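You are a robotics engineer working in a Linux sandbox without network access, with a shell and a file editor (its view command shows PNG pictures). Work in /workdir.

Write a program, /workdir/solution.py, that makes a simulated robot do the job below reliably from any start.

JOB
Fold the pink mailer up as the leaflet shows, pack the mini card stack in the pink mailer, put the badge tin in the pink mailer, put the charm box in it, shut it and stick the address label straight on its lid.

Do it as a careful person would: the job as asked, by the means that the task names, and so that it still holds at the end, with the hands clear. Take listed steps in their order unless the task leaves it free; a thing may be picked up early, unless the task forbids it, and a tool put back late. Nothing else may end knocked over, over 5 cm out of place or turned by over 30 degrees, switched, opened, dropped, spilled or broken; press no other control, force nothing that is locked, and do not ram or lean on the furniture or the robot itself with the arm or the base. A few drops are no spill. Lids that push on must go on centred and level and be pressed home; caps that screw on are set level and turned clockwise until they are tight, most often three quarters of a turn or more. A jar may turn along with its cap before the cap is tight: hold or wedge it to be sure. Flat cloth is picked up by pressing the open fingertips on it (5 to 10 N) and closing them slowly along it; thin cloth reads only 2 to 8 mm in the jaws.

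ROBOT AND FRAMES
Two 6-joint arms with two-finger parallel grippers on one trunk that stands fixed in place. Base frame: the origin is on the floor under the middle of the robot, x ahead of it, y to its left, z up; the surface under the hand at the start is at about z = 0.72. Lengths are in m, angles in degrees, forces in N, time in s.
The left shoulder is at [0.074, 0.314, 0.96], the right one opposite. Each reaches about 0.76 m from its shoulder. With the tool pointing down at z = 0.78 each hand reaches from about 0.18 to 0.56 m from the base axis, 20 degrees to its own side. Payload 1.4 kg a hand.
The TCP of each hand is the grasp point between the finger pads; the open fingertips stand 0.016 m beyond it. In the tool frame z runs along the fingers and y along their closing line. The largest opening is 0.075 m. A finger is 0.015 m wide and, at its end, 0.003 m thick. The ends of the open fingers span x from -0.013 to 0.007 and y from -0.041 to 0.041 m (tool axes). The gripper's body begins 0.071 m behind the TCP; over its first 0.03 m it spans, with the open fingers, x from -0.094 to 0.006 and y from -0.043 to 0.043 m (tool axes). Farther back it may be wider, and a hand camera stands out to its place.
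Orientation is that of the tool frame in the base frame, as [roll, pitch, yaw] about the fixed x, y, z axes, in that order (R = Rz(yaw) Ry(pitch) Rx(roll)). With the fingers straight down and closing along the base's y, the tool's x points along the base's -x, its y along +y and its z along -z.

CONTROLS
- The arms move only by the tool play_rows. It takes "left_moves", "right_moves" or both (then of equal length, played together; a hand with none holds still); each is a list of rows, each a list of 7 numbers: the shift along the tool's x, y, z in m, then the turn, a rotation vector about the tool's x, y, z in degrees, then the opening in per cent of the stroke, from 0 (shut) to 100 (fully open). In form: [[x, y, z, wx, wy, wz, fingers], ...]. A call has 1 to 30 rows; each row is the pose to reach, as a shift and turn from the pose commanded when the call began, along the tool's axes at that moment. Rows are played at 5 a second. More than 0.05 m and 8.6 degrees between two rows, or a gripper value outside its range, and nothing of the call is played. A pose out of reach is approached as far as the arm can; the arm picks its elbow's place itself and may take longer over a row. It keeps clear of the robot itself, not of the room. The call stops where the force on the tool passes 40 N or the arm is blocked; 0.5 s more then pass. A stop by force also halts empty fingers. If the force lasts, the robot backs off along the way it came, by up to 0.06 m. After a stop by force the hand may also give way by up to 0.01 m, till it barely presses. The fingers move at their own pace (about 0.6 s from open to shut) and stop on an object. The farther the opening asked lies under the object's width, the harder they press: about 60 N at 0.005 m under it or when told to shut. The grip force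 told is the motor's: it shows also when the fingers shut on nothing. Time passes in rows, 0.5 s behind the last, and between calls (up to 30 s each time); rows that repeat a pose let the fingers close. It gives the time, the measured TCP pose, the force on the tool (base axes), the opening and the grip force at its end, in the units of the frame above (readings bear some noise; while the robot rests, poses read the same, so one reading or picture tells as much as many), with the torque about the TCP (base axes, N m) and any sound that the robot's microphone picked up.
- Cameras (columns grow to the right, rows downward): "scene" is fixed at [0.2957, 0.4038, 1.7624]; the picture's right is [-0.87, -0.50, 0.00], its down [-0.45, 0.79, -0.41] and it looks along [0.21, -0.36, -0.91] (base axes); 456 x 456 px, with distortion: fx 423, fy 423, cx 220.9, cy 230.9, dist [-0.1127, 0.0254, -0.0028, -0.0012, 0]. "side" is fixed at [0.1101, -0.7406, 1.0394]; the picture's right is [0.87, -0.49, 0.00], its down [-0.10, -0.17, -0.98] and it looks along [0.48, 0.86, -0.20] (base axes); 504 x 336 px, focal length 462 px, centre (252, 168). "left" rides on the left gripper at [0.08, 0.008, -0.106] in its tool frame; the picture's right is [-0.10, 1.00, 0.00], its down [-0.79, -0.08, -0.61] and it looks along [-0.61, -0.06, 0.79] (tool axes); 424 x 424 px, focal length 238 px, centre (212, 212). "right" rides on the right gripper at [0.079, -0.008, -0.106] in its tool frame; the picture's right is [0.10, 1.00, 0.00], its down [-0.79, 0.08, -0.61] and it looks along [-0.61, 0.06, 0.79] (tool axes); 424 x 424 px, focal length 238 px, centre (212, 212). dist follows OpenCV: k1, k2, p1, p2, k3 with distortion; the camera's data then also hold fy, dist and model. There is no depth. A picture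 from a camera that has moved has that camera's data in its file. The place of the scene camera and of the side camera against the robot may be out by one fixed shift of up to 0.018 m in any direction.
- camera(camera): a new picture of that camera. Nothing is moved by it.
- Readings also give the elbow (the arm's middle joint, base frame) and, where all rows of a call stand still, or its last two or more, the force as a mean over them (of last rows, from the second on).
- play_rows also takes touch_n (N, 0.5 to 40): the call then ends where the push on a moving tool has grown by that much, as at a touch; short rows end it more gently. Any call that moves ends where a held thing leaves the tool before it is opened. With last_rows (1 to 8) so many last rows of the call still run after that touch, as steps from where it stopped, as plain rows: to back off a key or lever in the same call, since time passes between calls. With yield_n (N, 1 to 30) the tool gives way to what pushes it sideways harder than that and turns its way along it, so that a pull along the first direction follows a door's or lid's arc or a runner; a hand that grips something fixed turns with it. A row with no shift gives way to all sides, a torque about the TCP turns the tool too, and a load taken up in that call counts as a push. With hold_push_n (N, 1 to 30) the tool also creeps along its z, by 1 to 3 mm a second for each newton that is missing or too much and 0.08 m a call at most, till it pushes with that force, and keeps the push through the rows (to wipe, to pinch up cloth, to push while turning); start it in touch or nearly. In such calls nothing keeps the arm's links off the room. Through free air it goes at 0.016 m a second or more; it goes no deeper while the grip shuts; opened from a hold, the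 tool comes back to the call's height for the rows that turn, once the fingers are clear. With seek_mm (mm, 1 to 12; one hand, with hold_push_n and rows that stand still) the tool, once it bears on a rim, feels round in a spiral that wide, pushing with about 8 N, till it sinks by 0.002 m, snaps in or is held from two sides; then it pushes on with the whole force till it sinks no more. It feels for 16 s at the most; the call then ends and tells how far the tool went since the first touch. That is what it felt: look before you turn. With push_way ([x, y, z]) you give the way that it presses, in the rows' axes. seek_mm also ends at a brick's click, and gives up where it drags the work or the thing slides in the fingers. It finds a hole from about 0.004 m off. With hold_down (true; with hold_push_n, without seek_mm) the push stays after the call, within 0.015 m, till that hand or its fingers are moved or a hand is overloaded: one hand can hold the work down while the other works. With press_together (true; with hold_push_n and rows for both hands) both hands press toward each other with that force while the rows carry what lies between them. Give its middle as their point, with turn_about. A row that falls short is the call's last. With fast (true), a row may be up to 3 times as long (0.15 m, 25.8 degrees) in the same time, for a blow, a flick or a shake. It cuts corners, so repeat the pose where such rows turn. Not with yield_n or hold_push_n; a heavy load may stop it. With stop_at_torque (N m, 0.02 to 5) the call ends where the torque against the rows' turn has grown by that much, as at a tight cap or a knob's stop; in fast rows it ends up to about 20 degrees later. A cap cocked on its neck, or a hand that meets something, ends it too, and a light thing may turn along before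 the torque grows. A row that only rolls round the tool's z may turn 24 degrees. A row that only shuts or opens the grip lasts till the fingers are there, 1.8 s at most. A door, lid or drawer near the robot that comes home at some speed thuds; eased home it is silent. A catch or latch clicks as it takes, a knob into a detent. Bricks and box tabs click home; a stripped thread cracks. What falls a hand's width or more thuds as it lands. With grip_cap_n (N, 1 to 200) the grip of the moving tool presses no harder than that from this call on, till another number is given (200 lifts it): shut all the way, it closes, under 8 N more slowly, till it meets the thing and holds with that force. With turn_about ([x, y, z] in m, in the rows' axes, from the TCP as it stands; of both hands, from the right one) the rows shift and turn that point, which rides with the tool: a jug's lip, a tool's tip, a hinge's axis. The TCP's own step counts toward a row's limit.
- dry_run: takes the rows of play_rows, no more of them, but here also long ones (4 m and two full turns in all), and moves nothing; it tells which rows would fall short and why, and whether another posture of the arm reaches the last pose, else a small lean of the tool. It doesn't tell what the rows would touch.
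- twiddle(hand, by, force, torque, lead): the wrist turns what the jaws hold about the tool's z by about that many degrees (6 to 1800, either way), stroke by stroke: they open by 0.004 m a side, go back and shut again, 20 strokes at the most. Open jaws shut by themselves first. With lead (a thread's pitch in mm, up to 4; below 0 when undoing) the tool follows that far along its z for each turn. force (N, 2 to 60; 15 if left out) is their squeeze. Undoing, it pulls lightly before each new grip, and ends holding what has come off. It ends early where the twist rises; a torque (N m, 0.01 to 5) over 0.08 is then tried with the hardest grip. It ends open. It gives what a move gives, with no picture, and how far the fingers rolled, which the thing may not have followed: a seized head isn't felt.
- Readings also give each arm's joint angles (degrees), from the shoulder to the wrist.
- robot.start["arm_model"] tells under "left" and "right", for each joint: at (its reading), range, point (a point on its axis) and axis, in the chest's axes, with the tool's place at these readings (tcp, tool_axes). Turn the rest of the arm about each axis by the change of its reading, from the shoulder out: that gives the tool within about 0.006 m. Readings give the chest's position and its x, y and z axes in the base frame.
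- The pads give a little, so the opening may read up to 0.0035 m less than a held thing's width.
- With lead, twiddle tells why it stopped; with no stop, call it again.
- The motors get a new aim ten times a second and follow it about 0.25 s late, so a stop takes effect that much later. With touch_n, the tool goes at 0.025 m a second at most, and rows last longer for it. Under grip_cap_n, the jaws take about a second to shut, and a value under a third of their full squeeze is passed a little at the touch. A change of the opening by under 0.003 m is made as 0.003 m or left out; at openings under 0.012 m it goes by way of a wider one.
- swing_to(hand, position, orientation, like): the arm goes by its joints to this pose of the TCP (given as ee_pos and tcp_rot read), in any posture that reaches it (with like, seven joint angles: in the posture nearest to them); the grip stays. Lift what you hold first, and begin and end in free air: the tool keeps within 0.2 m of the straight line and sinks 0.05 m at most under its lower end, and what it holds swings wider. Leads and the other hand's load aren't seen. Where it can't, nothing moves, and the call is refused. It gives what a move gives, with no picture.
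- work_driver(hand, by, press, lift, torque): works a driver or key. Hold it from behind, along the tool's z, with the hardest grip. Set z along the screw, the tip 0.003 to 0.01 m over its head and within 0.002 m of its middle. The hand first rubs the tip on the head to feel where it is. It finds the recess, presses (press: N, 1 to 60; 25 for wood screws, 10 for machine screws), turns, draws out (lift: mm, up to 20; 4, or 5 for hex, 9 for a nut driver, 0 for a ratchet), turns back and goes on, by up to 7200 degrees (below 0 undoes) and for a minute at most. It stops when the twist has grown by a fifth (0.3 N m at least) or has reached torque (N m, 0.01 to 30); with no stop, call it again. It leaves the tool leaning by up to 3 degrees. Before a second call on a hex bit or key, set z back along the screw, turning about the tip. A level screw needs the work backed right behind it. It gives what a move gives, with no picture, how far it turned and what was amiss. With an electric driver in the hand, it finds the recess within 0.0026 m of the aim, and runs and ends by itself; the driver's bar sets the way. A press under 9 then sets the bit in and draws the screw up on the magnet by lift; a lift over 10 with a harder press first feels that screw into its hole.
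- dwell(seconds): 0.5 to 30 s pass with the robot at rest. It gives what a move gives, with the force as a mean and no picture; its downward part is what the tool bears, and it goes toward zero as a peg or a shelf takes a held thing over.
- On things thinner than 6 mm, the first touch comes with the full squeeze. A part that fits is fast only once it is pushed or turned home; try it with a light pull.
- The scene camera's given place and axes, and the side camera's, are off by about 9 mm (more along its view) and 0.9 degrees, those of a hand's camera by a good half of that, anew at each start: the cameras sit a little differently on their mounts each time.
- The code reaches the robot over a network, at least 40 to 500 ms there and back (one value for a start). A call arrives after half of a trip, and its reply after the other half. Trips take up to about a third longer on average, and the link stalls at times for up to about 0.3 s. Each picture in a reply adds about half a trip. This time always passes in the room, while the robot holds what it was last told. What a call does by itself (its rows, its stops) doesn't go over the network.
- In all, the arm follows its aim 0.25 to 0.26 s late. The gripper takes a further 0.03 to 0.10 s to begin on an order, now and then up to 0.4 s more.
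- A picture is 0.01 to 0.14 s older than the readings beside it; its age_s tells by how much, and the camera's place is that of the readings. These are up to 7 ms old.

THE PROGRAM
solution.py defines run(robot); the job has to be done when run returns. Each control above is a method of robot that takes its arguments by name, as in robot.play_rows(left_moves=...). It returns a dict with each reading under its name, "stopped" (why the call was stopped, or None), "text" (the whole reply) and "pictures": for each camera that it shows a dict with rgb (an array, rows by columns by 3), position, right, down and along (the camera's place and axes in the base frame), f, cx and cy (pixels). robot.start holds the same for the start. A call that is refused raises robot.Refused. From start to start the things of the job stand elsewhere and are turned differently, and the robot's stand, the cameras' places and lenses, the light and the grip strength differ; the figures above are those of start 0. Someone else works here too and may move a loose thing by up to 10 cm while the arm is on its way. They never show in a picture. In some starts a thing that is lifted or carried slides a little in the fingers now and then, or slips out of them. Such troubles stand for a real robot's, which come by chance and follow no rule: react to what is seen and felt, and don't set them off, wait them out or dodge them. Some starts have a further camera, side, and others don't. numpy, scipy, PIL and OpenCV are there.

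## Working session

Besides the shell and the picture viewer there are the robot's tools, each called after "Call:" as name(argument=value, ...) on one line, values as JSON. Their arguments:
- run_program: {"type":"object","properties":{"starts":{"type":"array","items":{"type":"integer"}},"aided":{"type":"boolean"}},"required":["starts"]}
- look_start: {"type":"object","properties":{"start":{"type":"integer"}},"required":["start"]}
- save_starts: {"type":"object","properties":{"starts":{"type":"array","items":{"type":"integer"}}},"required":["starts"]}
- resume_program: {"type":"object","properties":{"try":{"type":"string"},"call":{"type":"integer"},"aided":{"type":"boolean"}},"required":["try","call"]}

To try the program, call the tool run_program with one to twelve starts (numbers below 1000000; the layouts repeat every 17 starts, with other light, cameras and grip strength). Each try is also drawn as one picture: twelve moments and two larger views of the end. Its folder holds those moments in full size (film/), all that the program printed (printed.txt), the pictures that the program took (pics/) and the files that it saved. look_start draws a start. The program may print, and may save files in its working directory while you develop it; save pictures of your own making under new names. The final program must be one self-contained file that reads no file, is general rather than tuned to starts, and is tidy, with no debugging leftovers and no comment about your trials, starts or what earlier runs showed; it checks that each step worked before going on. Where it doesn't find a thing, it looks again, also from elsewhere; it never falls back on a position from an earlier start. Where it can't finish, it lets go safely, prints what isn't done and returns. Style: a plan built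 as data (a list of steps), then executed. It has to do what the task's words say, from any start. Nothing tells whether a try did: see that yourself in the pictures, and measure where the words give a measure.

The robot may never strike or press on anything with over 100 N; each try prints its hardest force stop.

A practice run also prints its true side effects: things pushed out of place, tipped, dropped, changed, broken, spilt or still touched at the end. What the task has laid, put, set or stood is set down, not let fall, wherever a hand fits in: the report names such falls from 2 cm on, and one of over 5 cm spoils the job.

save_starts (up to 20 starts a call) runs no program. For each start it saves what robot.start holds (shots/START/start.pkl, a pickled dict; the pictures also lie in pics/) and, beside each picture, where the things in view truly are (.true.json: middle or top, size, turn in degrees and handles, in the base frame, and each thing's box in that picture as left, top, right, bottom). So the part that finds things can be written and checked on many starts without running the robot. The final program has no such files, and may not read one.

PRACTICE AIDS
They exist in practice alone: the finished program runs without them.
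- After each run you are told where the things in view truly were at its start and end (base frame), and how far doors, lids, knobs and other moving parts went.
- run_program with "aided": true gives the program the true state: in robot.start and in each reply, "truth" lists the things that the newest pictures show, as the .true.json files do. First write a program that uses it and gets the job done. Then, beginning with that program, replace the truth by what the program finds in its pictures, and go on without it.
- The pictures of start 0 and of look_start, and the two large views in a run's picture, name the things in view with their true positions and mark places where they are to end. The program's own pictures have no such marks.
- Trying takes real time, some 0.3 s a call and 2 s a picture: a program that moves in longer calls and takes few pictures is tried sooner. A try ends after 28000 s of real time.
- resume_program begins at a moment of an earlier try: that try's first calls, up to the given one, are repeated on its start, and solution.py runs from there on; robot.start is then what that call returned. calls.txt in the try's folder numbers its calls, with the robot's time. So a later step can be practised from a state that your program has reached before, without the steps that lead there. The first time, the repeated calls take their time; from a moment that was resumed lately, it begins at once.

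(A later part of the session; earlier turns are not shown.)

View /workdir/v/a.png

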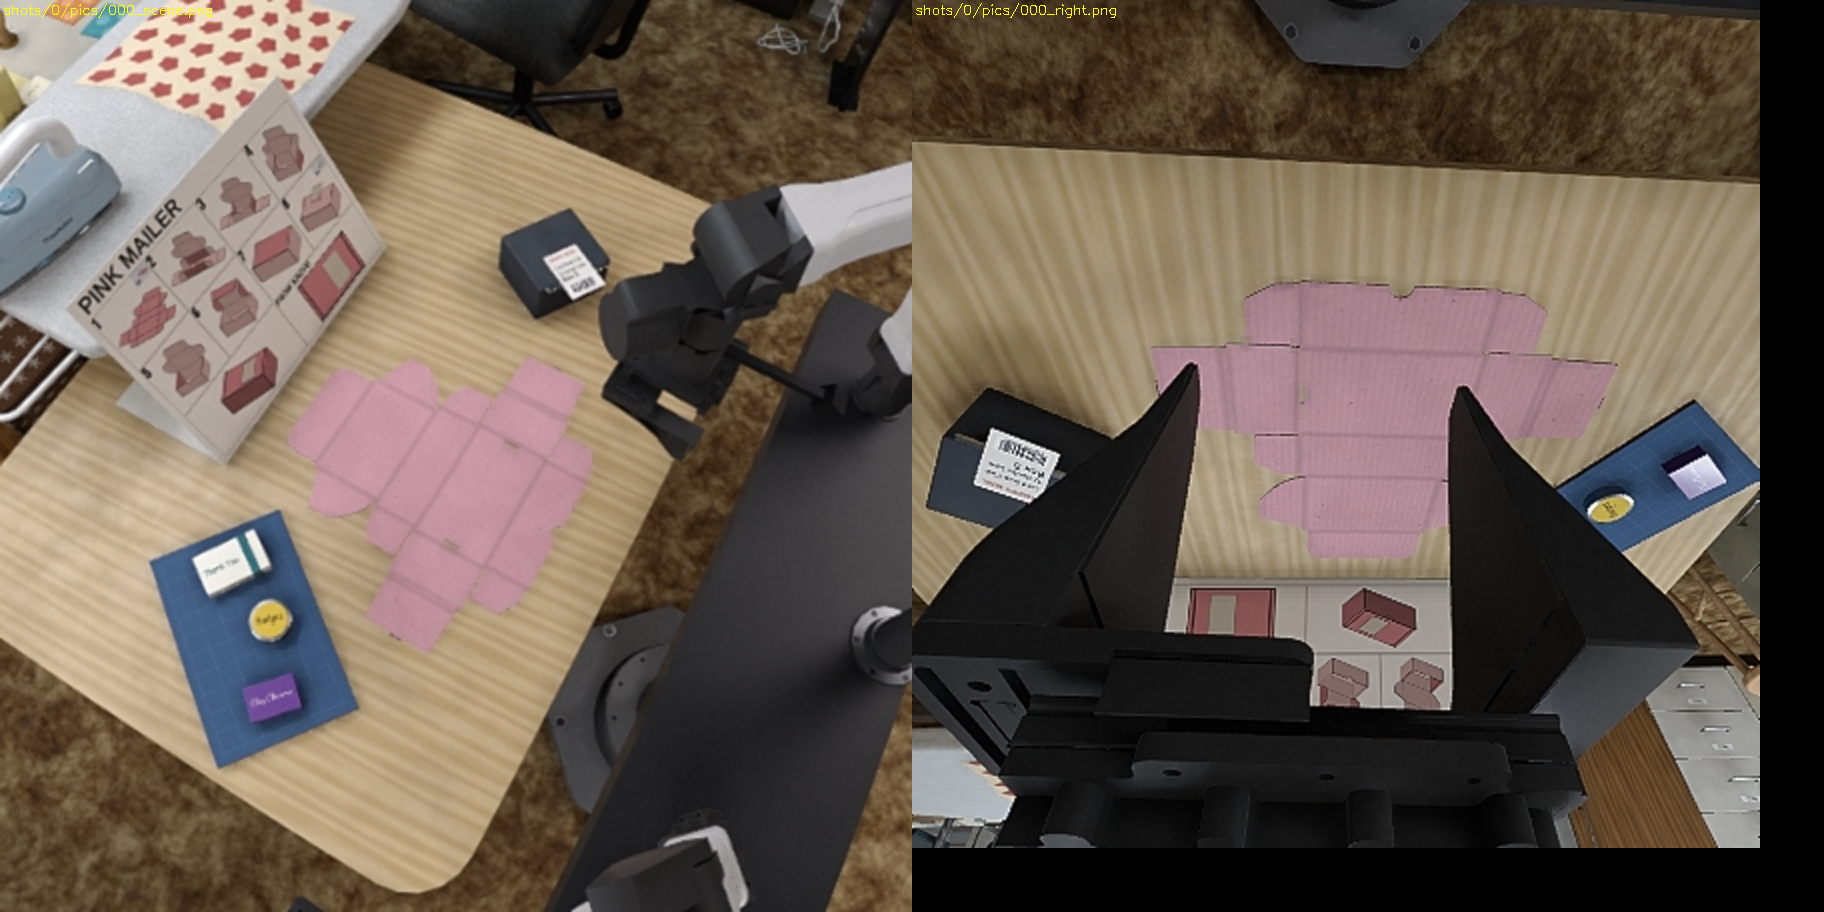

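View /workdir/v/b.png

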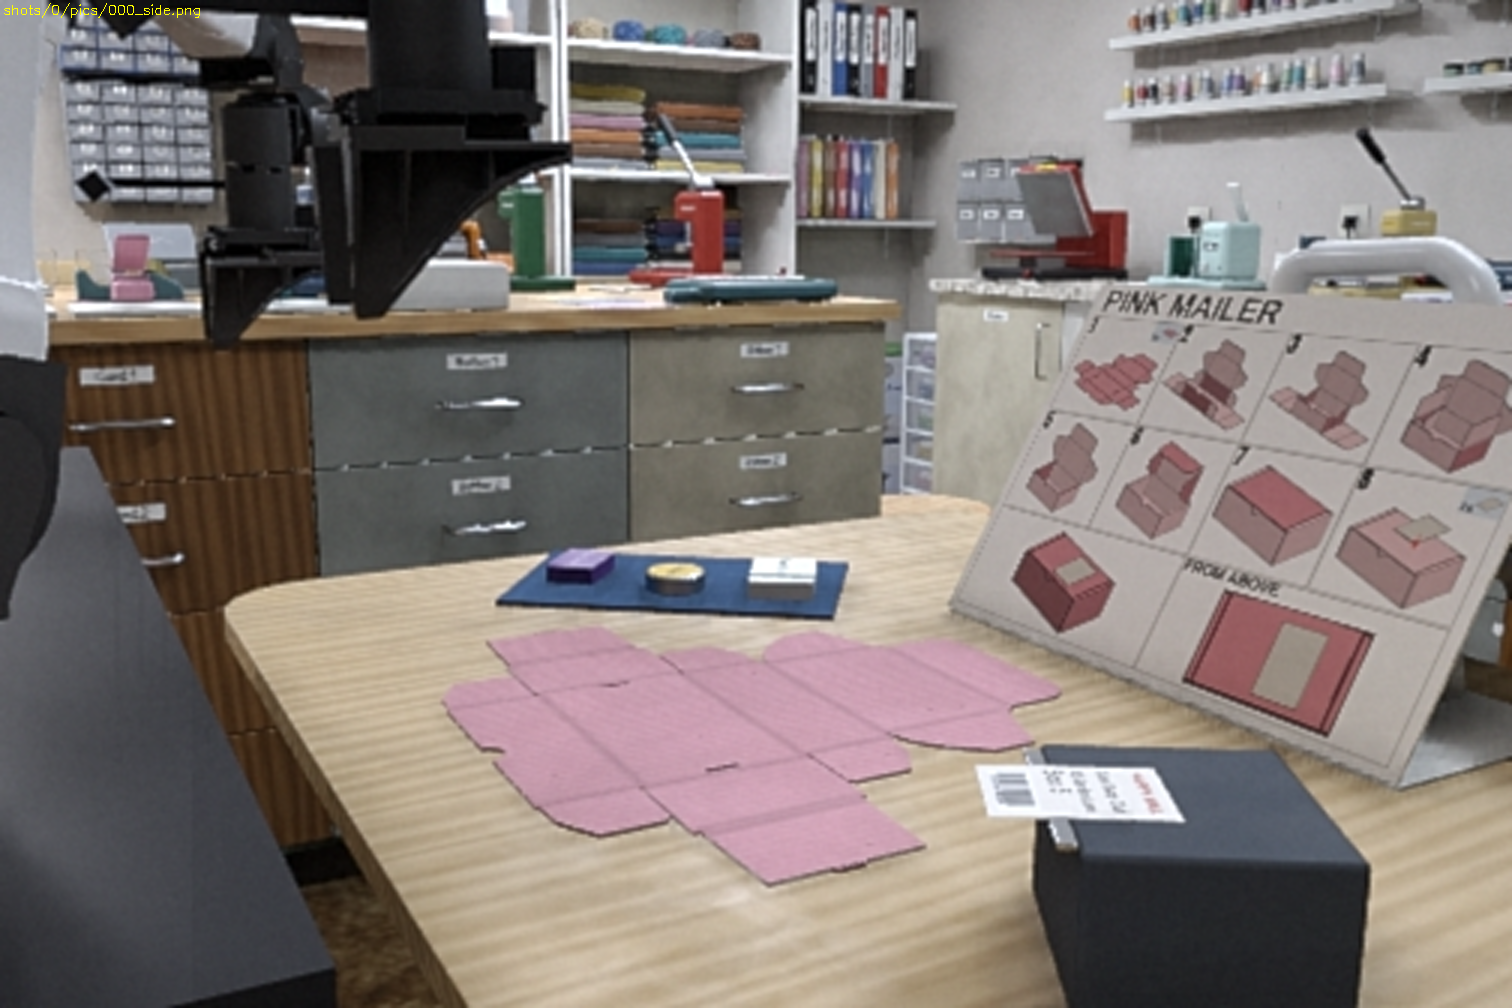

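View /workdir/v/c.png

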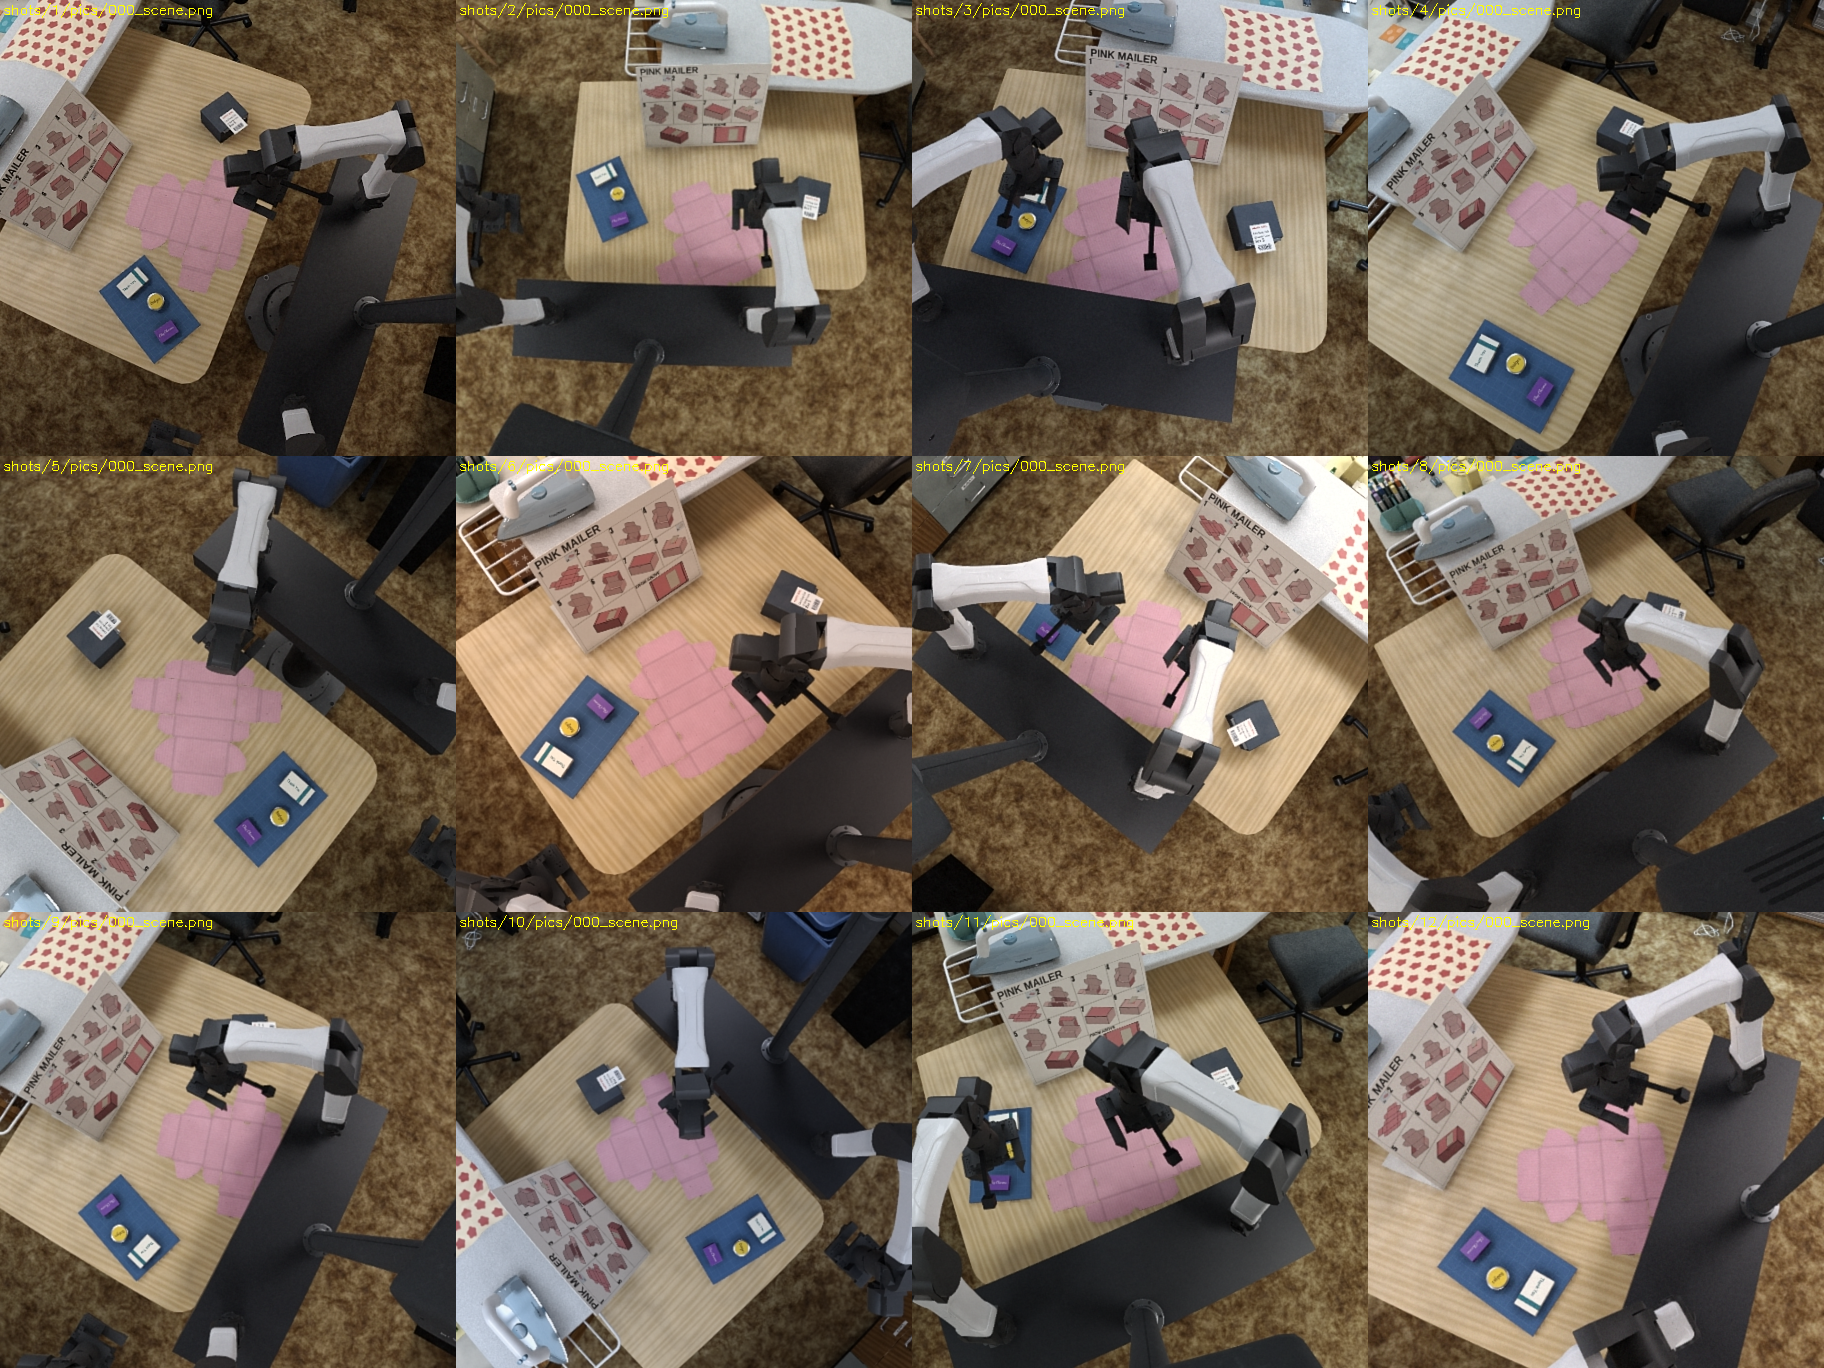

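```bash
cd /workdir; python3 -c "
import json,pickle
for s in range(17):
    d=pickle.load(open(f'shots/{s}/start.pkl','rb'))
    T={}
    for c in d['pictures']:
        for t in json.load(open(f'shots/{s}/pics/000_{c}.true.json'))['things']: T[t['name']]=t
    print(s, list(d['pictures']), 'chest',d['chest position'],d['chest axes'][0], 'L',d['left_ee_pos'],'R',d['right_ee_pos'], 'scene', d['pictures']['scene']['position'], d['pictures']['scene']['f'])
    for n in ['pink mailer','pink mailer inside','mini card stack','badge tin','charm box','address label']:
        t=T.get(n)
        if t: print('    ',n,t.get('centre',t.get('top')),t['size'],t['yaw'],t.get('foot_top_z'))
    print('    ',len(T),[n[12:] for n in T if 'moves' in T[n]] if s<3 else '')
"
```

```text
0 ['scene', 'right', 'left', 'side'] chest [0.0, -0.0001, 0.96] [1.0, -0.0004, 0.0] L [0.2862, 0.5658, 0.9368] R [0.2626, -0.0669, 1.003] scene [0.2957 0.4038 1.7624] 423.0
     pink mailer [0.454, 0.009, 0.721] [0.176, 0.103, 0.003] -91.0 [0.72, 0.723]
     pink mailer inside [0.458, 0.009, 0.723] [0.132, 0.076] -91.0 None
     mini card stack [0.682, 0.254, 0.734] [0.085, 0.054, 0.016] -122.0 [0.726, 0.742]
     badge tin [0.597, 0.292, 0.734] [0.052, 0.052, 0.016] -136.0 [0.726, 0.742]
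     charm box [0.543, 0.369, 0.734] [0.062, 0.042, 0.016] -131.0 [0.726, 0.742]
     address label [0.491, -0.324, 0.795] [0.054, 0.078, 0.0] -122.0 [0.795, 0.796]
     16 ['right front ear', 'front wall', 'right outer wall', 'left front ear', 'right wall top', 'right inner wall', 'left outer wall', 'right back ear', 'back wall', 'left wall top']
1 ['scene', 'right', 'left', 'side'] chest [0.0, 0.0, 0.9602] [1.0, -0.0004, 0.0] L [0.2699, 0.4563, 1.0029] R [0.3003, -0.1439, 1.0018] scene [0.334  0.1686 1.8194] 353.6
     pink mailer [0.466, -0.103, 0.721] [0.176, 0.103, 0.003] -82.0 [0.72, 0.723]
     pink mailer inside [0.47, -0.102, 0.723] [0.132, 0.076] -82.0 None
     mini card stack [0.611, 0.164, 0.734] [0.085, 0.054, 0.016] -114.0 [0.726, 0.742]
     badge tin [0.522, 0.188, 0.734] [0.052, 0.052, 0.016] -128.0 [0.726, 0.742]
     charm box [0.456, 0.257, 0.734] [0.062, 0.042, 0.016] -123.0 [0.726, 0.742]
     address label [0.518, -0.432, 0.795] [0.054, 0.078, 0.0] -119.0 [0.795, 0.796]
     16 ['front wall', 'right front ear', 'left front ear', 'right outer wall', 'right wall top', 'left outer wall', 'right inner wall', 'left wall top', 'back wall', 'right back ear']
2 ['scene', 'right', 'left', 'side'] chest [-0.0001, -0.0001, 0.9599] [1.0, -0.0004, 0.0] L [0.2988, 0.4071, 0.975] R [0.3219, -0.2797, 0.9848] scene [ 0.1929 -0.0968  1.8151] 307.8
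     pink mailer [0.266, -0.216, 0.721] [0.176, 0.103, 0.003] -66.0 [0.72, 0.723]
     pink mailer inside [0.27, -0.214, 0.723] [0.132, 0.076] -66.0 None
     mini card stack [0.551, 0.203, 0.734] [0.085, 0.054, 0.016] -61.0 [0.726, 0.742]
     badge tin [0.478, 0.147, 0.734] [0.052, 0.052, 0.016] -75.0 [0.726, 0.742]
     charm box [0.384, 0.135, 0.734] [0.062, 0.042, 0.016] -70.0 [0.726, 0.742]
     address label [0.43, -0.528, 0.795] [0.054, 0.078, 0.0] -102.0 [0.795, 0.796]
     16 ['right outer wall', 'right back ear', 'right wall top', 'back wall', 'right front ear', 'right inner wall', 'front wall', 'right lid wing', 'lid', 'left back ear']
3 ['scene', 'right', 'left', 'side'] chest [0.0001, -0.0001, 0.9599] [1.0, -0.0004, 0.0] L [0.3257, 0.0798, 0.9376] R [0.2737, -0.1904, 1.0246] scene [ 0.0382 -0.1943  1.7439] 368.8
     pink mailer [0.27, -0.141, 0.721] [0.176, 0.103, 0.003] -62.0 [0.72, 0.723]
     pink mailer inside [0.273, -0.139, 0.723] [0.132, 0.076] -62.0 None
     mini card stack [0.441, 0.16, 0.734] [0.085, 0.054, 0.016] -99.0 [0.726, 0.742]
     badge tin [0.349, 0.16, 0.734] [0.052, 0.052, 0.016] -113.0 [0.726, 0.742]
     charm box [0.268, 0.209, 0.734] [0.062, 0.042, 0.016] -108.0 [0.726, 0.742]
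     address label [0.382, -0.495, 0.795] [0.054, 0.078, 0.0] -72.0 [0.795, 0.796]
     16 
4 ['scene', 'right', 'left', 'side'] chest [-0.0, 0.0002, 0.96] [1.0, -0.0004, 0.0] L [0.2377, 0.4898, 0.9832] R [0.3166, -0.1016, 0.9774] scene [0.2607 0.2971 1.779 ] 387.4
     pink mailer [0.464, -0.037, 0.721] [0.176, 0.103, 0.003] -104.0 [0.72, 0.723]
     pink mailer inside [0.468, -0.038, 0.723] [0.132, 0.076] -104.0 None
     mini card stack [0.553, 0.348, 0.734] [0.085, 0.054, 0.016] -85.0 [0.726, 0.742]
     badge tin [0.464, 0.327, 0.734] [0.052, 0.052, 0.016] -99.0 [0.726, 0.742]
     charm box [0.373, 0.355, 0.734] [0.062, 0.042, 0.016] -94.0 [0.726, 0.742]
     address label [0.507, -0.438, 0.795] [0.054, 0.078, 0.0] -90.0 [0.795, 0.796]
     16 
5 ['scene', 'right', 'left', 'side'] chest [-0.0001, -0.0, 0.96] [1.0, -0.0004, 0.0] L [0.3483, 0.4964, 0.9375] R [0.2986, -0.1495, 1.0025] scene [ 0.5479 -0.0054  1.884 ] 401.6
     pink mailer [0.438, -0.15, 0.721] [0.176, 0.103, 0.003] -55.0 [0.72, 0.723]
     pink mailer inside [0.441, -0.148, 0.723] [0.132, 0.076] -55.0 None
     mini card stack [0.465, 0.209, 0.734] [0.085, 0.054, 0.016] 89.0 [0.726, 0.742]
     badge tin [0.557, 0.221, 0.734] [0.052, 0.052, 0.016] 75.0 [0.726, 0.742]
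     charm box [0.644, 0.182, 0.734] [0.062, 0.042, 0.016] 80.0 [0.726, 0.742]
     address label [0.469, -0.506, 0.795] [0.054, 0.078, 0.0] -93.0 [0.795, 0.796]
     16 
6 ['scene', 'right', 'left', 'side'] chest [-0.0001, -0.0001, 0.96] [1.0, -0.0004, 0.0] L [0.2255, 0.5046, 1.0086] R [0.2706, -0.0429, 0.9892] scene [0.2367 0.2525 1.784 ] 406.5
     pink mailer [0.379, 0.035, 0.721] [0.176, 0.103, 0.003] -98.0 [0.72, 0.723]
     pink mailer inside [0.383, 0.034, 0.723] [0.132, 0.076] -98.0 None
     mini card stack [0.535, 0.41, 0.734] [0.085, 0.054, 0.016] 20.0 [0.726, 0.742]
     badge tin [0.579, 0.329, 0.734] [0.052, 0.052, 0.016] 6.0 [0.726, 0.742]
     charm box [0.576, 0.234, 0.734] [0.062, 0.042, 0.016] 11.0 [0.726, 0.742]
     address label [0.458, -0.385, 0.795] [0.054, 0.078, 0.0] -66.0 [0.795, 0.796]
     16 
7 ['scene', 'right', 'left', 'side'] chest [-0.0, -0.0, 0.9601] [1.0, -0.0004, 0.0] L [0.2658, 0.0718, 0.9809] R [0.3431, -0.1946, 0.9372] scene [ 0.1826 -0.1621  1.7713] 340.9
     pink mailer [0.278, -0.12, 0.721] [0.176, 0.103, 0.003] -68.0 [0.72, 0.723]
     pink mailer inside [0.281, -0.118, 0.723] [0.132, 0.076] -68.0 None
     mini card stack [0.409, 0.217, 0.734] [0.085, 0.054, 0.016] -80.0 [0.726, 0.742]
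     badge tin [0.322, 0.187, 0.734] [0.052, 0.052, 0.016] -94.0 [0.726, 0.742]
     charm box [0.229, 0.207, 0.734] [0.062, 0.042, 0.016] -89.0 [0.726, 0.742]
     address label [0.348, -0.449, 0.795] [0.054, 0.078, 0.0] -116.0 [0.795, 0.796]
     16 
8 ['scene', 'right', 'left', 'side'] chest [-0.0001, -0.0, 0.96] [1.0, -0.0004, 0.0] L [0.2864, 0.426, 0.9958] R [0.342, -0.1957, 0.9367] scene [0.1215 0.0756 1.7761] 344.3
     pink mailer [0.42, -0.17, 0.721] [0.176, 0.103, 0.003] -105.0 [0.72, 0.723]
     pink mailer inside [0.423, -0.171, 0.723] [0.132, 0.076] -105.0 None
     mini card stack [0.36, 0.145, 0.734] [0.085, 0.054, 0.016] 112.0 [0.726, 0.742]
     badge tin [0.44, 0.191, 0.734] [0.052, 0.052, 0.016] 98.0 [0.726, 0.742]
     charm box [0.534, 0.19, 0.734] [0.062, 0.042, 0.016] 103.0 [0.726, 0.742]
     address label [0.456, -0.515, 0.795] [0.054, 0.078, 0.0] -55.0 [0.795, 0.796]
     16 
9 ['scene', 'right', 'left', 'side'] chest [0.0001, -0.0, 0.9599] [1.0, -0.0004, 0.0] L [0.2816, 0.4419, 0.9922] R [0.3323, -0.2122, 0.9685] scene [0.2138 0.0764 1.8282] 351.1
     pink mailer [0.256, -0.159, 0.721] [0.176, 0.103, 0.003] -72.0 [0.72, 0.723]
     pink mailer inside [0.26, -0.158, 0.723] [0.132, 0.076] -72.0 None
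     mini card stack [0.37, 0.265, 0.734] [0.085, 0.054, 0.016] 76.0 [0.726, 0.742]
     badge tin [0.462, 0.256, 0.734] [0.052, 0.052, 0.016] 62.0 [0.726, 0.742]
     charm box [0.538, 0.199, 0.734] [0.062, 0.042, 0.016] 67.0 [0.726, 0.742]
     address label [0.37, -0.524, 0.795] [0.054, 0.078, 0.0] -60.0 [0.795, 0.796]
     16 
10 ['scene', 'right', 'left', 'side'] chest [0.0001, -0.0001, 0.96] [1.0, -0.0004, 0.0] L [0.2185, 0.5091, 0.9846] R [0.2694, -0.0354, 0.9369] scene [0.4499 0.093  1.7951] 324.6
     pink mailer [0.343, -0.035, 0.721] [0.176, 0.103, 0.003] -111.0 [0.72, 0.723]
     pink mailer inside [0.347, -0.036, 0.723] [0.132, 0.076] -111.0 None
     mini card stack [0.353, 0.382, 0.734] [0.085, 0.054, 0.016] 81.0 [0.726, 0.742]
     badge tin [0.445, 0.382, 0.734] [0.052, 0.052, 0.016] 67.0 [0.726, 0.742]
     charm box [0.526, 0.333, 0.734] [0.062, 0.042, 0.016] 72.0 [0.726, 0.742]
     address label [0.381, -0.304, 0.795] [0.054, 0.078, 0.0] -101.0 [0.795, 0.796]
     16 
11 ['scene', 'right', 'left', 'side'] chest [-0.0001, -0.0001, 0.9602] [1.0, -0.0004, 0.0] L [0.3647, 0.1539, 0.9377] R [0.2975, -0.1492, 1.0056] scene [ 0.1006 -0.0415  1.7221] 353.3
     pink mailer [0.309, -0.099, 0.721] [0.176, 0.103, 0.003] -96.0 [0.72, 0.723]
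     pink mailer inside [0.313, -0.099, 0.723] [0.132, 0.076] -96.0 None
     mini card stack [0.588, 0.169, 0.734] [0.085, 0.054, 0.016] -105.0 [0.726, 0.742]
     badge tin [0.497, 0.179, 0.734] [0.052, 0.052, 0.016] -119.0 [0.726, 0.742]
     charm box [0.421, 0.236, 0.734] [0.062, 0.042, 0.016] -114.0 [0.726, 0.742]
     address label [0.422, -0.469, 0.795] [0.054, 0.078, 0.0] -90.0 [0.795, 0.796]
     16 
12 ['scene', 'right', 'left', 'side'] chest [-0.0002, 0.0, 0.96] [1.0, 0.0, 0.0] L [0.277, 0.575, 0.9376] R [0.2709, -0.0403, 0.9666] scene [0.1962 0.4106 1.7584] 436.0
     pink mailer [0.273, -0.031, 0.721] [0.176, 0.103, 0.003] -65.0 [0.72, 0.723]
     pink mailer inside [0.277, -0.03, 0.723] [0.132, 0.076] -65.0 None
     mini card stack [0.356, 0.334, 0.734] [0.085, 0.054, 0.016] 82.0 [0.726, 0.742]
     badge tin [0.448, 0.336, 0.734] [0.052, 0.052, 0.016] 68.0 [0.726, 0.742]
     charm box [0.53, 0.288, 0.734] [0.062, 0.042, 0.016] 73.0 [0.726, 0.742]
     address label [0.388, -0.345, 0.795] [0.054, 0.078, 0.0] -98.0 [0.795, 0.796]
     16 
13 ['scene', 'right', 'left', 'side'] chest [0.0001, -0.0001, 0.9599] [1.0, -0.0004, 0.0] L [0.293, 0.4157, 1.001] R [0.3529, -0.2769, 0.9373] scene [ 0.2666 -0.0141  1.8321] 344.4
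     pink mailer [0.333, -0.207, 0.721] [0.176, 0.103, 0.003] -116.0 [0.72, 0.723]
     pink mailer inside [0.337, -0.208, 0.723] [0.132, 0.076] -116.0 None
     mini card stack [0.4, 0.168, 0.734] [0.085, 0.054, 0.016] 100.0 [0.726, 0.742]
     badge tin [0.488, 0.197, 0.734] [0.052, 0.052, 0.016] 86.0 [0.726, 0.742]
     charm box [0.58, 0.176, 0.734] [0.062, 0.042, 0.016] 91.0 [0.726, 0.742]
     address label [0.439, -0.551, 0.795] [0.054, 0.078, 0.0] -80.0 [0.795, 0.796]
     16 
14 ['scene', 'right', 'left', 'side'] chest [0.0, -0.0001, 0.96] [1.0, 0.0, 0.0] L [0.2827, 0.1732, 0.9849] R [0.2931, -0.4118, 0.9878] scene [0.3426 0.3164 1.8145] 305.2
     pink mailer [0.421, -0.03, 0.721] [0.176, 0.103, 0.003] -114.0 [0.72, 0.723]
     pink mailer inside [0.425, -0.032, 0.723] [0.132, 0.076] -114.0 None
     mini card stack [0.392, 0.455, 0.734] [0.085, 0.054, 0.016] 1.0 [0.726, 0.742]
     badge tin [0.407, 0.364, 0.734] [0.052, 0.052, 0.016] -13.0 [0.726, 0.742]
     charm box [0.372, 0.276, 0.734] [0.062, 0.042, 0.016] -8.0 [0.726, 0.742]
     address label [0.516, -0.315, 0.795] [0.054, 0.078, 0.0] -88.0 [0.795, 0.796]
     16 
15 ['scene', 'right', 'left', 'side'] chest [0.0001, 0.0001, 0.9601] [1.0, 0.0, 0.0] L [0.3175, 0.2362, 1.0177] R [0.371, -0.4556, 0.9372] scene [ 0.2595 -0.2106  1.8133] 360.2
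     pink mailer [0.407, -0.016, 0.721] [0.176, 0.103, 0.003] -105.0 [0.72, 0.723]
     pink mailer inside [0.411, -0.017, 0.723] [0.132, 0.076] -105.0 None
     mini card stack [0.285, 0.364, 0.734] [0.085, 0.054, 0.016] 99.0 [0.726, 0.742]
     badge tin [0.373, 0.392, 0.734] [0.052, 0.052, 0.016] 85.0 [0.726, 0.742]
     charm box [0.466, 0.37, 0.734] [0.062, 0.042, 0.016] 90.0 [0.726, 0.742]
     address label [0.425, -0.42, 0.795] [0.054, 0.078, 0.0] -100.0 [0.795, 0.796]
     16 
16 ['scene', 'right', 'left', 'side'] chest [-0.0001, 0.0, 0.9598] [1.0, -0.0004, 0.0] L [0.3687, 0.4589, 0.9352] R [0.3051, -0.249, 0.9365] scene [ 0.0354 -0.0661  1.7905] 316.3
     pink mailer [0.285, -0.21, 0.721] [0.176, 0.103, 0.003] -79.0 [0.72, 0.723]
     pink mailer inside [0.289, -0.21, 0.723] [0.132, 0.076] -79.0 None
     mini card stack [0.438, 0.1, 0.734] [0.085, 0.054, 0.016] -175.0 [0.726, 0.742]
     badge tin [0.416, 0.19, 0.734] [0.052, 0.052, 0.016] 171.0 [0.726, 0.742]
     charm box [0.445, 0.28, 0.734] [0.062, 0.042, 0.016] 176.0 [0.726, 0.742]
     address label [0.376, -0.505, 0.795] [0.054, 0.078, 0.0] -78.0 [0.795, 0.796]
     16 
```

```bash
cd /workdir; python3 -c "
import numpy, scipy, cv2, PIL; print(numpy.__version__, scipy.__version__, cv2.__version__, PIL.__version__)
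import pkgutil; print([m.name for m in pkgutil.iter_modules() if 'site-packages' in str(m.module_finder)])"; which gcc g++ cc
cat > solution.py <<'E'
import numpy as np, pickle, time
from scipy.spatial.transform import Rotation as Rot
def R_of(rpy): return Rot.from_euler('xyz',rpy,degrees=True).as_matrix()
def rpy_of(R): return Rot.from_matrix(R).as_euler('xyz',degrees=True).tolist()
def run(robot):
    s=robot.start
    print(s.keys())
    print([a for a in dir(robot) if not a.startswith('_')])
    p=np.array(s['right_ee_pos']);R=R_of(s['right_tcp_rot'])
    t=time.time()
    r=robot.play_rows(right_moves=[[0,0,0.01,0,0,0,100]]*2)
    print(r.keys(), list(r.get('pictures',{})), time.time()-t); print(r['text'])
    r=robot.dry_run(right_moves=[[-0.1,0,0.1,0,0,0,100],[-0.5,0,0.1,0,0,0,100]])
    print(r.keys()); print(r['text'])
    D=R_of([180,0,180])
    for pos,pitch in (([0.55,-0.05,0.95],-50),([0.68,-0.10,0.92],-75),([0.68,0.05,0.92],-75),([0.45,0.0,0.85],20),([0.42,-0.1,0.78],0),([0.6,-0.0,0.80],0)):
        Rr=Rot.from_euler('y',pitch,degrees=True).as_matrix()@D
        try:
            r=robot.swing_to(hand='right',position=pos,orientation=rpy_of(Rr))
            print(r['text'])
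            r=robot.camera(camera='right')
            print(r.keys(), r['text'])
        except robot.Refused as e: print('refused',e)
    for c in ('scene','side','left'): r=robot.camera(camera=c)
    print(r.get('truth'))
E
```

```text
2.3.5 1.16.1 4.12.0 12.3.0
['OpenGL', 'PIL', 'absl', 'etils', 'fsspec', 'glfw', 'importlib_resources', 'mujoco', 'numpy', 'scipy', 'typing_extensions', 'zipp']which: no gcc in (/usr/local/sbin:/usr/local/bin:/usr/sbin:/usr/bin:/sbin:/bin)
which: no g++ in (/usr/local/sbin:/usr/local/bin:/usr/sbin:/usr/bin:/sbin:/bin)
which: no cc in (/usr/local/sbin:/usr/local/bin:/usr/sbin:/usr/bin:/sbin:/bin)
```

Call:
run_program(starts=[0], aided=true)

```text
start 0: the program ran to its end; ended at 9 s after 15 calls; force stops 0; side effects: none; picture: runs/002_start0/film.png
truly, at the start (base frame, m): pink mailer middle [0.454, 0.009, 0.721], turned -91.0 degrees; mini card stack middle [0.682, 0.254, 0.734], turned -122.0 degrees; pink mailer inside top [0.458, 0.009, 0.723], turned -91.0 degrees; badge tin middle [0.597, 0.292, 0.734], turned -136.0 degrees; charm box middle [0.543, 0.369, 0.734], turned -131.0 degrees; address label middle [0.491, -0.324, 0.795], turned -122.0 degrees; pink mailer right front ear middle [0.372, -0.098, 0.721], turned to -0.0 degrees (shut 90.0, open 0.0); pink mailer front wall middle [0.372, 0.01, 0.721], turned to 0.0 degrees (shut 90.0, open 0.0); pink mailer right outer wall middle [0.453, -0.111, 0.721], turned to -0.0 degrees (shut 90.0, open 0.0); pink mailer left front ear middle [0.374, 0.117, 0.721], turned to -0.0 degrees (shut 90.0, open 0.0); pink mailer right wall top middle [0.453, -0.146, 0.721], turned to -0.0 degrees (shut 90.0, open 0.0); pink mailer right inner wall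 middle [0.453, -0.18, 0.721], turned to -0.0 degrees (shut 90.0, open 0.0); pink mailer left outer wall middle [0.455, 0.129, 0.721], turned to -0.0 degrees (shut 90.0, open 0.0); pink mailer right back ear middle [0.535, -0.099, 0.721], turned to 0.0 degrees (shut 90.0, open 0.0); pink mailer back wall middle [0.538, 0.008, 0.721], turned to -0.0 degrees (shut 90.0, open 0.0); pink mailer left wall top middle [0.456, 0.164, 0.721], turned to -0.0 degrees (shut 90.0, open 0.0)
truly, at the end (base frame, m): pink mailer middle [0.454, 0.009, 0.721], turned -91.0 degrees; mini card stack middle [0.682, 0.254, 0.734], turned -122.0 degrees; pink mailer inside top [0.458, 0.009, 0.723], turned -91.0 degrees; badge tin middle [0.597, 0.292, 0.734], turned -136.0 degrees; charm box middle [0.543, 0.369, 0.734], turned -131.0 degrees; address label middle [0.491, -0.324, 0.795], turned -122.0 degrees; pink mailer right outer wall middle [0.453, -0.111, 0.721], turned to -0.0 degrees (shut 90.0, open 0.0); pink mailer right front ear middle [0.372, -0.098, 0.721], turned to -0.0 degrees (shut 90.0, open 0.0); pink mailer right wall top middle [0.453, -0.146, 0.721], turned to -0.0 degrees (shut 90.0, open 0.0); pink mailer right inner wall middle [0.453, -0.18, 0.721], turned to -0.0 degrees (shut 90.0, open 0.0); pink mailer front wall middle [0.372, 0.01, 0.721], turned to 0.0 degrees (shut 90.0, open 0.0); pink mailer right back ear middle [0.535, -0.099, 0.721], turned to 0.0 degrees (shut 90.0, open 0.0); pink mailer back wall middle [0.538, 0.008, 0.721], turned to -0.0 degrees (shut 90.0, open 0.0); pink mailer right lid wing middle [0.618, -0.093, 0.721], turned to 0.0 degrees (shut 90.0, open 0.0); pink mailer left front ear middle [0.374, 0.117, 0.721], turned to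 -0.0 degrees (shut 90.0, open 0.0); pink mailer lid middle [0.619, 0.007, 0.721], turned to -0.0 degrees (shut 90.0, open 0.0)
truly, parts that move: pink mailer right front ear turns from 90 (shut) to 0 (open) degrees: -0 at the start, -0 to -0 on the way, -0 at the end; pink mailer front wall turns from 90 (shut) to 0 (open) degrees: 0 at the start, 0 to 0 on the way, 0 at the end; pink mailer right outer wall turns from 90 (shut) to 0 (open) degrees: -0 at the start, -0 to -0 on the way, -0 at the end; pink mailer left front ear turns from 90 (shut) to 0 (open) degrees: -0 at the start, -0 to -0 on the way, -0 at the end; pink mailer right wall top turns from 90 (shut) to 0 (open) degrees: -0 at the start, -0 to -0 on the way, -0 at the end; pink mailer right inner wall turns from 90 (shut) to 0 (open) degrees: -0 at the start, -0 to -0 on the way, -0 at the end; pink mailer left outer wall turns from 90 (shut) to 0 (open) degrees: -0 at the start, -0 to -0 on the way, -0 at the end; pink mailer right back ear turns from 90 (shut) to 0 (open) degrees: 0 at the start, 0 to 0 on the way, 0 at the end
}, {'name': 'badge tin', 'centre': [0.597, 0.292, 0.734], 'size': [0.052, 0.052, 0.016], 'yaw': -136.0, 'tilt': 0, 'foot_top_z': [0.726, 0.742]}, {'name': 'charm box', 'centre': [0.543, 0.369, 0.734], 'size': [0.062, 0.042, 0.016], 'yaw': -131.0, 'tilt': 0, 'foot_top_z': [0.726, 0.742]}, {'name': 'address label', 'centre': [0.491, -0.324, 0.795], 'size': [0.054, 0.078, 0.0], 'yaw': -122.0, 'tilt': 0, 'foot_top_z': [0.795, 0.796]}, {'name': 'pink mailer right outer wall', 'centre': [0.453, -0.111, 0.721], 'moves': 'turns', 'axis': [-1.0, 0.01, 0.0], 'pivot': [0.453, -0.079, 0.721], 'now': -0.0, 'shut_open': [90.0, 0.0]}, {'name': 'pink mailer right front ear', 'centre': [0.372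, -0.098, 0.721], 'handles': [[0.375, -0.115, 0.721]], 'moves': 'turns', 'axis': [-1.0, 0.01, 0.0], 'pivot': [0.37, -0.075, 0.721], 'now': -0.0, 'shut_open': [90.0, 0.0]}, {'name': 'pink mailer right wall top', 'centre': [0.453, -0.146, 0.721], 'moves': 'turns', 'axis': [-1.0, 0.01, 0.0], 'pivot': [0.453, -0.142, 0.721], 'now': -0.0, 'shut_open': [90.0, 0.0]}, {'name': 'pink mailer right inner wall', 'centre': [0.453, -0.18, 0.721], 'handles': [[0.452, -0.203, 0.721]], 'moves': 'turns', 'axis': [-1.0, 0.01, 0.0], 'pivot': [0.453, -0.149, 0.721], 'now': -0.0, 'shut_open': [90.0, 0.0]}, {'name': 'pink mailer front wall', 'centre': [0.372, 0.01, 0.721], 'moves': 'turns', 'axis': [0.01, 1.0, 0.0], 'pivot': [0.403, 0.009, 0.721], 'now': 0.0, 'shut_open': [90.0, 0.0]}, {'name': 'pink mailer right back ear', 'centre': [0.535, -0.099, 0.721], 'handles': [[0.531, -0.116, 0.721]], 'moves': 'turns', 'axis': [-1.0, 0.01, 0.0], 'pivot': [0.537, -0.077, 0.721], 'now': 0.0, 'shut_open': [90.0, 0.0]}, {'name': 'pink mailer back wall', 'centre': [0.538, 0.008, 0.721], 'moves': 'turns', 'axis': [-0.01, -1.0, 0.0], 'pivot': [0.506, 0.009, 0.721], 'now': -0.0, 'shut_open': [90.0, 0.0]}, {'name': 'pink mailer right lid wing', 'centre': [0.618, -0.093, 0.721], 'handles': [[0.627, -0.116, 0.721]], 'moves': 'turns', 'axis': [-1.0, 0.01, 0.0], 'pivot': [0.616, -0.07, 0.721], 'now': 0.0, 'shut_open': [90.0, 0.0]}, {'name': 'pink mailer left front ear', 'centre': [0.374, 0.117, 0.721], 'handles': [[0.378, 0.134, 0.721]], 'moves': 'turns', 'axis': [1.0, -0.01, 0.0], 'pivot': [0.371, 0.095, 0.721], 'now': -0.0, 'shut_open': [90.0, 0.0]}, {'name': 'pink mailer lid', 'centre': [0.619, 0.007, 0.721], 'moves': 'turns', 'axis': [-0.01, -1.0, 0.0], 'pivot': [0.569, 0.008, 0.721], 'now': -0.0, 'shut_open':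 [90.0, 0.0]}]
```

```bash
cd /workdir; ls runs/002_start0 runs/002_start0/*/; cat runs/002_start0/calls.txt; head -c 5000 runs/002_start0/printed.txt; python3 -c "import mujoco; print(mujoco.__version__)"
```

```text
runs/002_start0:
calls.txt
film
film.png
pics
printed.txt
solution.py

runs/002_start0/film/:
00_0s.png
01_0s.png
02_5s.png
03_5s.png
04_5s.png
05_5s.png
06_8s.png
07_8s.png
08_8s.png
09_8s.png
10_9s.png
11_9s.png

runs/002_start0/pics/:
000_left.json
000_left.png
000_right.json
000_right.png
000_scene.json
000_scene.png
000_side.json
000_side.png
004_right.json
004_right.png
006_right.json
006_right.png
009_right.json
009_right.png
012_right.json
012_right.png
014_scene.json
014_scene.png
015_side.json
015_side.png
016_left.json
016_left.png
1 1.0 s play_rows
2 1.2 s dry_run
3 2.5 s swing_to
4 2.6 s camera
5 3.9 s swing_to
6 4.0 s camera
7 5.5 s swing_to
8 5.6 s camera
9 7.2 s swing_to
10 7.4 s camera
11 7.9 s camera
12 8.1 s camera
13 8.4 s camera
dict_keys(['stopped', 'text', 'time_s', 'left_ee_pos', 'left_tcp_rot', 'left_contact_force', 'left_wrist_torque', 'left_grip_width', 'left_finger_force', 'left_joint angles', 'left_elbow', 'right_ee_pos', 'right_tcp_rot', 'right_contact_force', 'right_wrist_torque', 'right_grip_width', 'right_finger_force', 'right_joint angles', 'right_elbow', 'chest position', 'chest axes', 'truth', 'pictures', 'arm_model'])
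['Refused', 'start']
dict_keys(['stopped', 'text', 'time_s', 'left_ee_pos', 'left_tcp_rot', 'left_contact_force', 'left_wrist_torque', 'left_grip_width', 'left_finger_force', 'left_joint angles', 'left_elbow', 'right_ee_pos', 'right_tcp_rot', 'right_contact_force', 'right_wrist_torque', 'right_grip_width', 'right_finger_force', 'right_joint angles', 'right_elbow', "right joints allow a turn about the tool's z of", 'chest position', 'chest axes', 'truth', 'pictures']) [] 1.9017369747161865
time_s: 1.0
left_ee_pos: [0.2862, 0.5658, 0.9368]
left_tcp_rot: [179.1, -0.2, -179.8]
left_contact_force: [-0.2, 0.5, -0.4]
left_wrist_torque: [0.01, 0.01, 0.01]
left_grip_width: 0.0749
left_finger_force: 0.1
left_joint angles: [-44.2, 23.7, 0.0, 85.7, 70.1, 90.8, -44.0]
left_elbow: [0.1501, 0.3881, 1.202]
right_ee_pos: [0.263, -0.0667, 0.9942]
right_tcp_rot: [180.0, -0.6, -179.7]
right_contact_force: [1.2, 0.7, 0.4]
right_wrist_torque: [0.0, -0.02, -0.01]
right_grip_width: 0.0749
right_finger_force: 0.1
right_joint angles: [43.2, 15.4, 0.0, 83.9, 81.1, 89.6, 42.9]
right_elbow: [0.1261, -0.2378, 1.214]
right joints allow a turn about the tool's z of: [70.0, -170.0]
chest position: [0.0, -0.0001, 0.96]
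chest axes: [[1.0, 0.0, 0.0], [0.0, 1.0, 0.0], [0.0, 0.0, 1.0]]
dict_keys(['stopped', 'text', 'right hand would fall short', 'truth', 'pictures'])
right hand would fall short: row 2 (row 2: joint 4 at its end (1 is at the shoulder); short by 0.305 m and 0.0 degrees; no clear posture reaches the last pose from here)
time_s: 2.5
left_ee_pos: [0.2862, 0.5658, 0.9368]
left_tcp_rot: [179.1, -0.2, -179.8]
left_contact_force: [-1.1, -0.6, -1.6]
left_wrist_torque: [0.0, -0.04, -0.01]
left_grip_width: 0.0749
left_finger_force: 0.0
left_joint angles: [-44.2, 23.7, 0.0, 85.7, 70.1, 90.8, -44.0]
left_elbow: [0.1501, 0.3881, 1.202]
right_ee_pos: [0.5451, -0.0495, 0.9523]
right_tcp_rot: [179.4, 49.4, 179.8]
right_contact_force: [-4.5, -2.8, 0.0]
right_wrist_torque: [-0.01, 0.05, -0.02]
right_grip_width: 0.0749
right_finger_force: 0.0
right_joint angles: [32.7, 31.8, 0.0, 80.6, 23.0, 113.8, 22.8]
right_elbow: [0.1941, -0.214, 1.184]
chest position: [0.0, -0.0001, 0.96]
chest axes: [[1.0, 0.0, 0.0], [0.0, 1.0, 0.0], [0.0, 0.0, 1.0]]
dict_keys(['stopped', 'text', 'taken', 'truth', 'pictures']) taken
time_s: 3.9
left_ee_pos: [0.2864, 0.5657, 0.9368]
left_tcp_rot: [179.1, -0.2, -179.8]
left_contact_force: [-0.6, -1.3, -1.1]
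left_wrist_torque: [0.0, 0.01, 0.02]
left_grip_width: 0.0749
left_finger_force: 0.0
left_joint angles: [-44.2, 23.7, 0.0, 85.7, 70.1, 90.8, -44.0]
left_elbow: [0.151, 0.3879, 1.202]
right_ee_pos: [0.6802, -0.0982, 0.9308]
right_tcp_rot: [178.2, 75.5, 178.1]
right_contact_force: [1.8, 1.7, 1.9]
right_wrist_torque: [0.01, 0.1, -0.01]
right_grip_width: 0.0749
right_finger_force: 0.0
right_joint angles: [23.2, 46.6, 0.0, 82.1, -23.0, 112.5, 6.6]
right_elbow: [0.2552, -0.216, 1.1409]
chest position: [0.0, -0.0001, 0.96]
chest axes: [[1.0, 0.0, 0.0], [0.0, 1.0, 0.0], [0.0, 0.0, 1.0]]
dict_keys(['stopped', 'text', 'taken', 'truth', 'pictures']) taken
time_s: 5.5
left_ee_pos: [0.2862, 0.5658, 0.9368]
left_tcp_rot: [179.1, -0.2, -179.8]
left_contact_force: [-1.1, 0.6, 0.4]
left_wrist_torque: [0.03, 0.0, 0.0]
left_grip_width: 0.0749
left_finger_force: 0.1
left_joint angles: [-44.2, 23.7, 0.0, 85.7, 70.1, 90.8, -44.0]
left_elbow: [0.15, 0.3881, 1.2018]
right_ee_pos: [0.6811, 0.0511, 0.9354]
right_tcp_rot: [177.8, 76.0, 178.2]
right_contact_force: [-1.4, -1.2, -0.2]
right_wrist_torque: [-0.02, 0.01, 0.06]
right_grip_width: 0.0749
right_finger_force: 0.0
right_joint angles: [36.6, 67.5, 0.0, 41.0, -1.3, 124.9, 10.6]
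right_elbow: [0.272, -0.1429, 1.061]
chest position: [0.0, -0.0001, 0.96]
chest axes: [[1.0, 0.0001, 0.0], [-0.0001, 1.0, 0.0], [0.0, 0.0, 1.0]]
dict_keys(['stopped', 'text', 'taken', 'truth', 'pictures']) taken
refused it found no way there; nothing moved
time_s: 7.2
left_ee_pos: [0.2862, 0.5657, 0.9368]
left_tcp_rot: [179.1, -0.2, -179.8]
left_contact_force: [0.7, 1.2, 1.0]
left_wrist_torque: [0.0, -0.01, 0.02]
left_grip_width: 0.0749
left_finger_force: 0.1
left_joint angles: [-44.2, 23.7, 0.0, 85.7, 70.1, 90.8, -44.0]
left_elbow: [0.15, 0.3881, 1.2018]
right_ee_pos: [0.4189, -0.1002, 0.7771]
right_tcp_rot: [-179.6, -0.1, -179.4]
right_contact_force: [4.0, 2.5, -0.2]
right_wrist_torque: [-0.05, 0.0, 0.04]
right_grip_width: 0.0749
right_finger_force: 0.0
right_joint angles: [26.5, 50.7, 0.0, 78.9, 50.7, 90.3, 26.0]
right_elbow: [0.261, -0.2001, 1.127]
chest position: [-0.0001, -0.0001, 0.96]
chest axes: [[1.0, 0.0, 0.0]3.10.0
```

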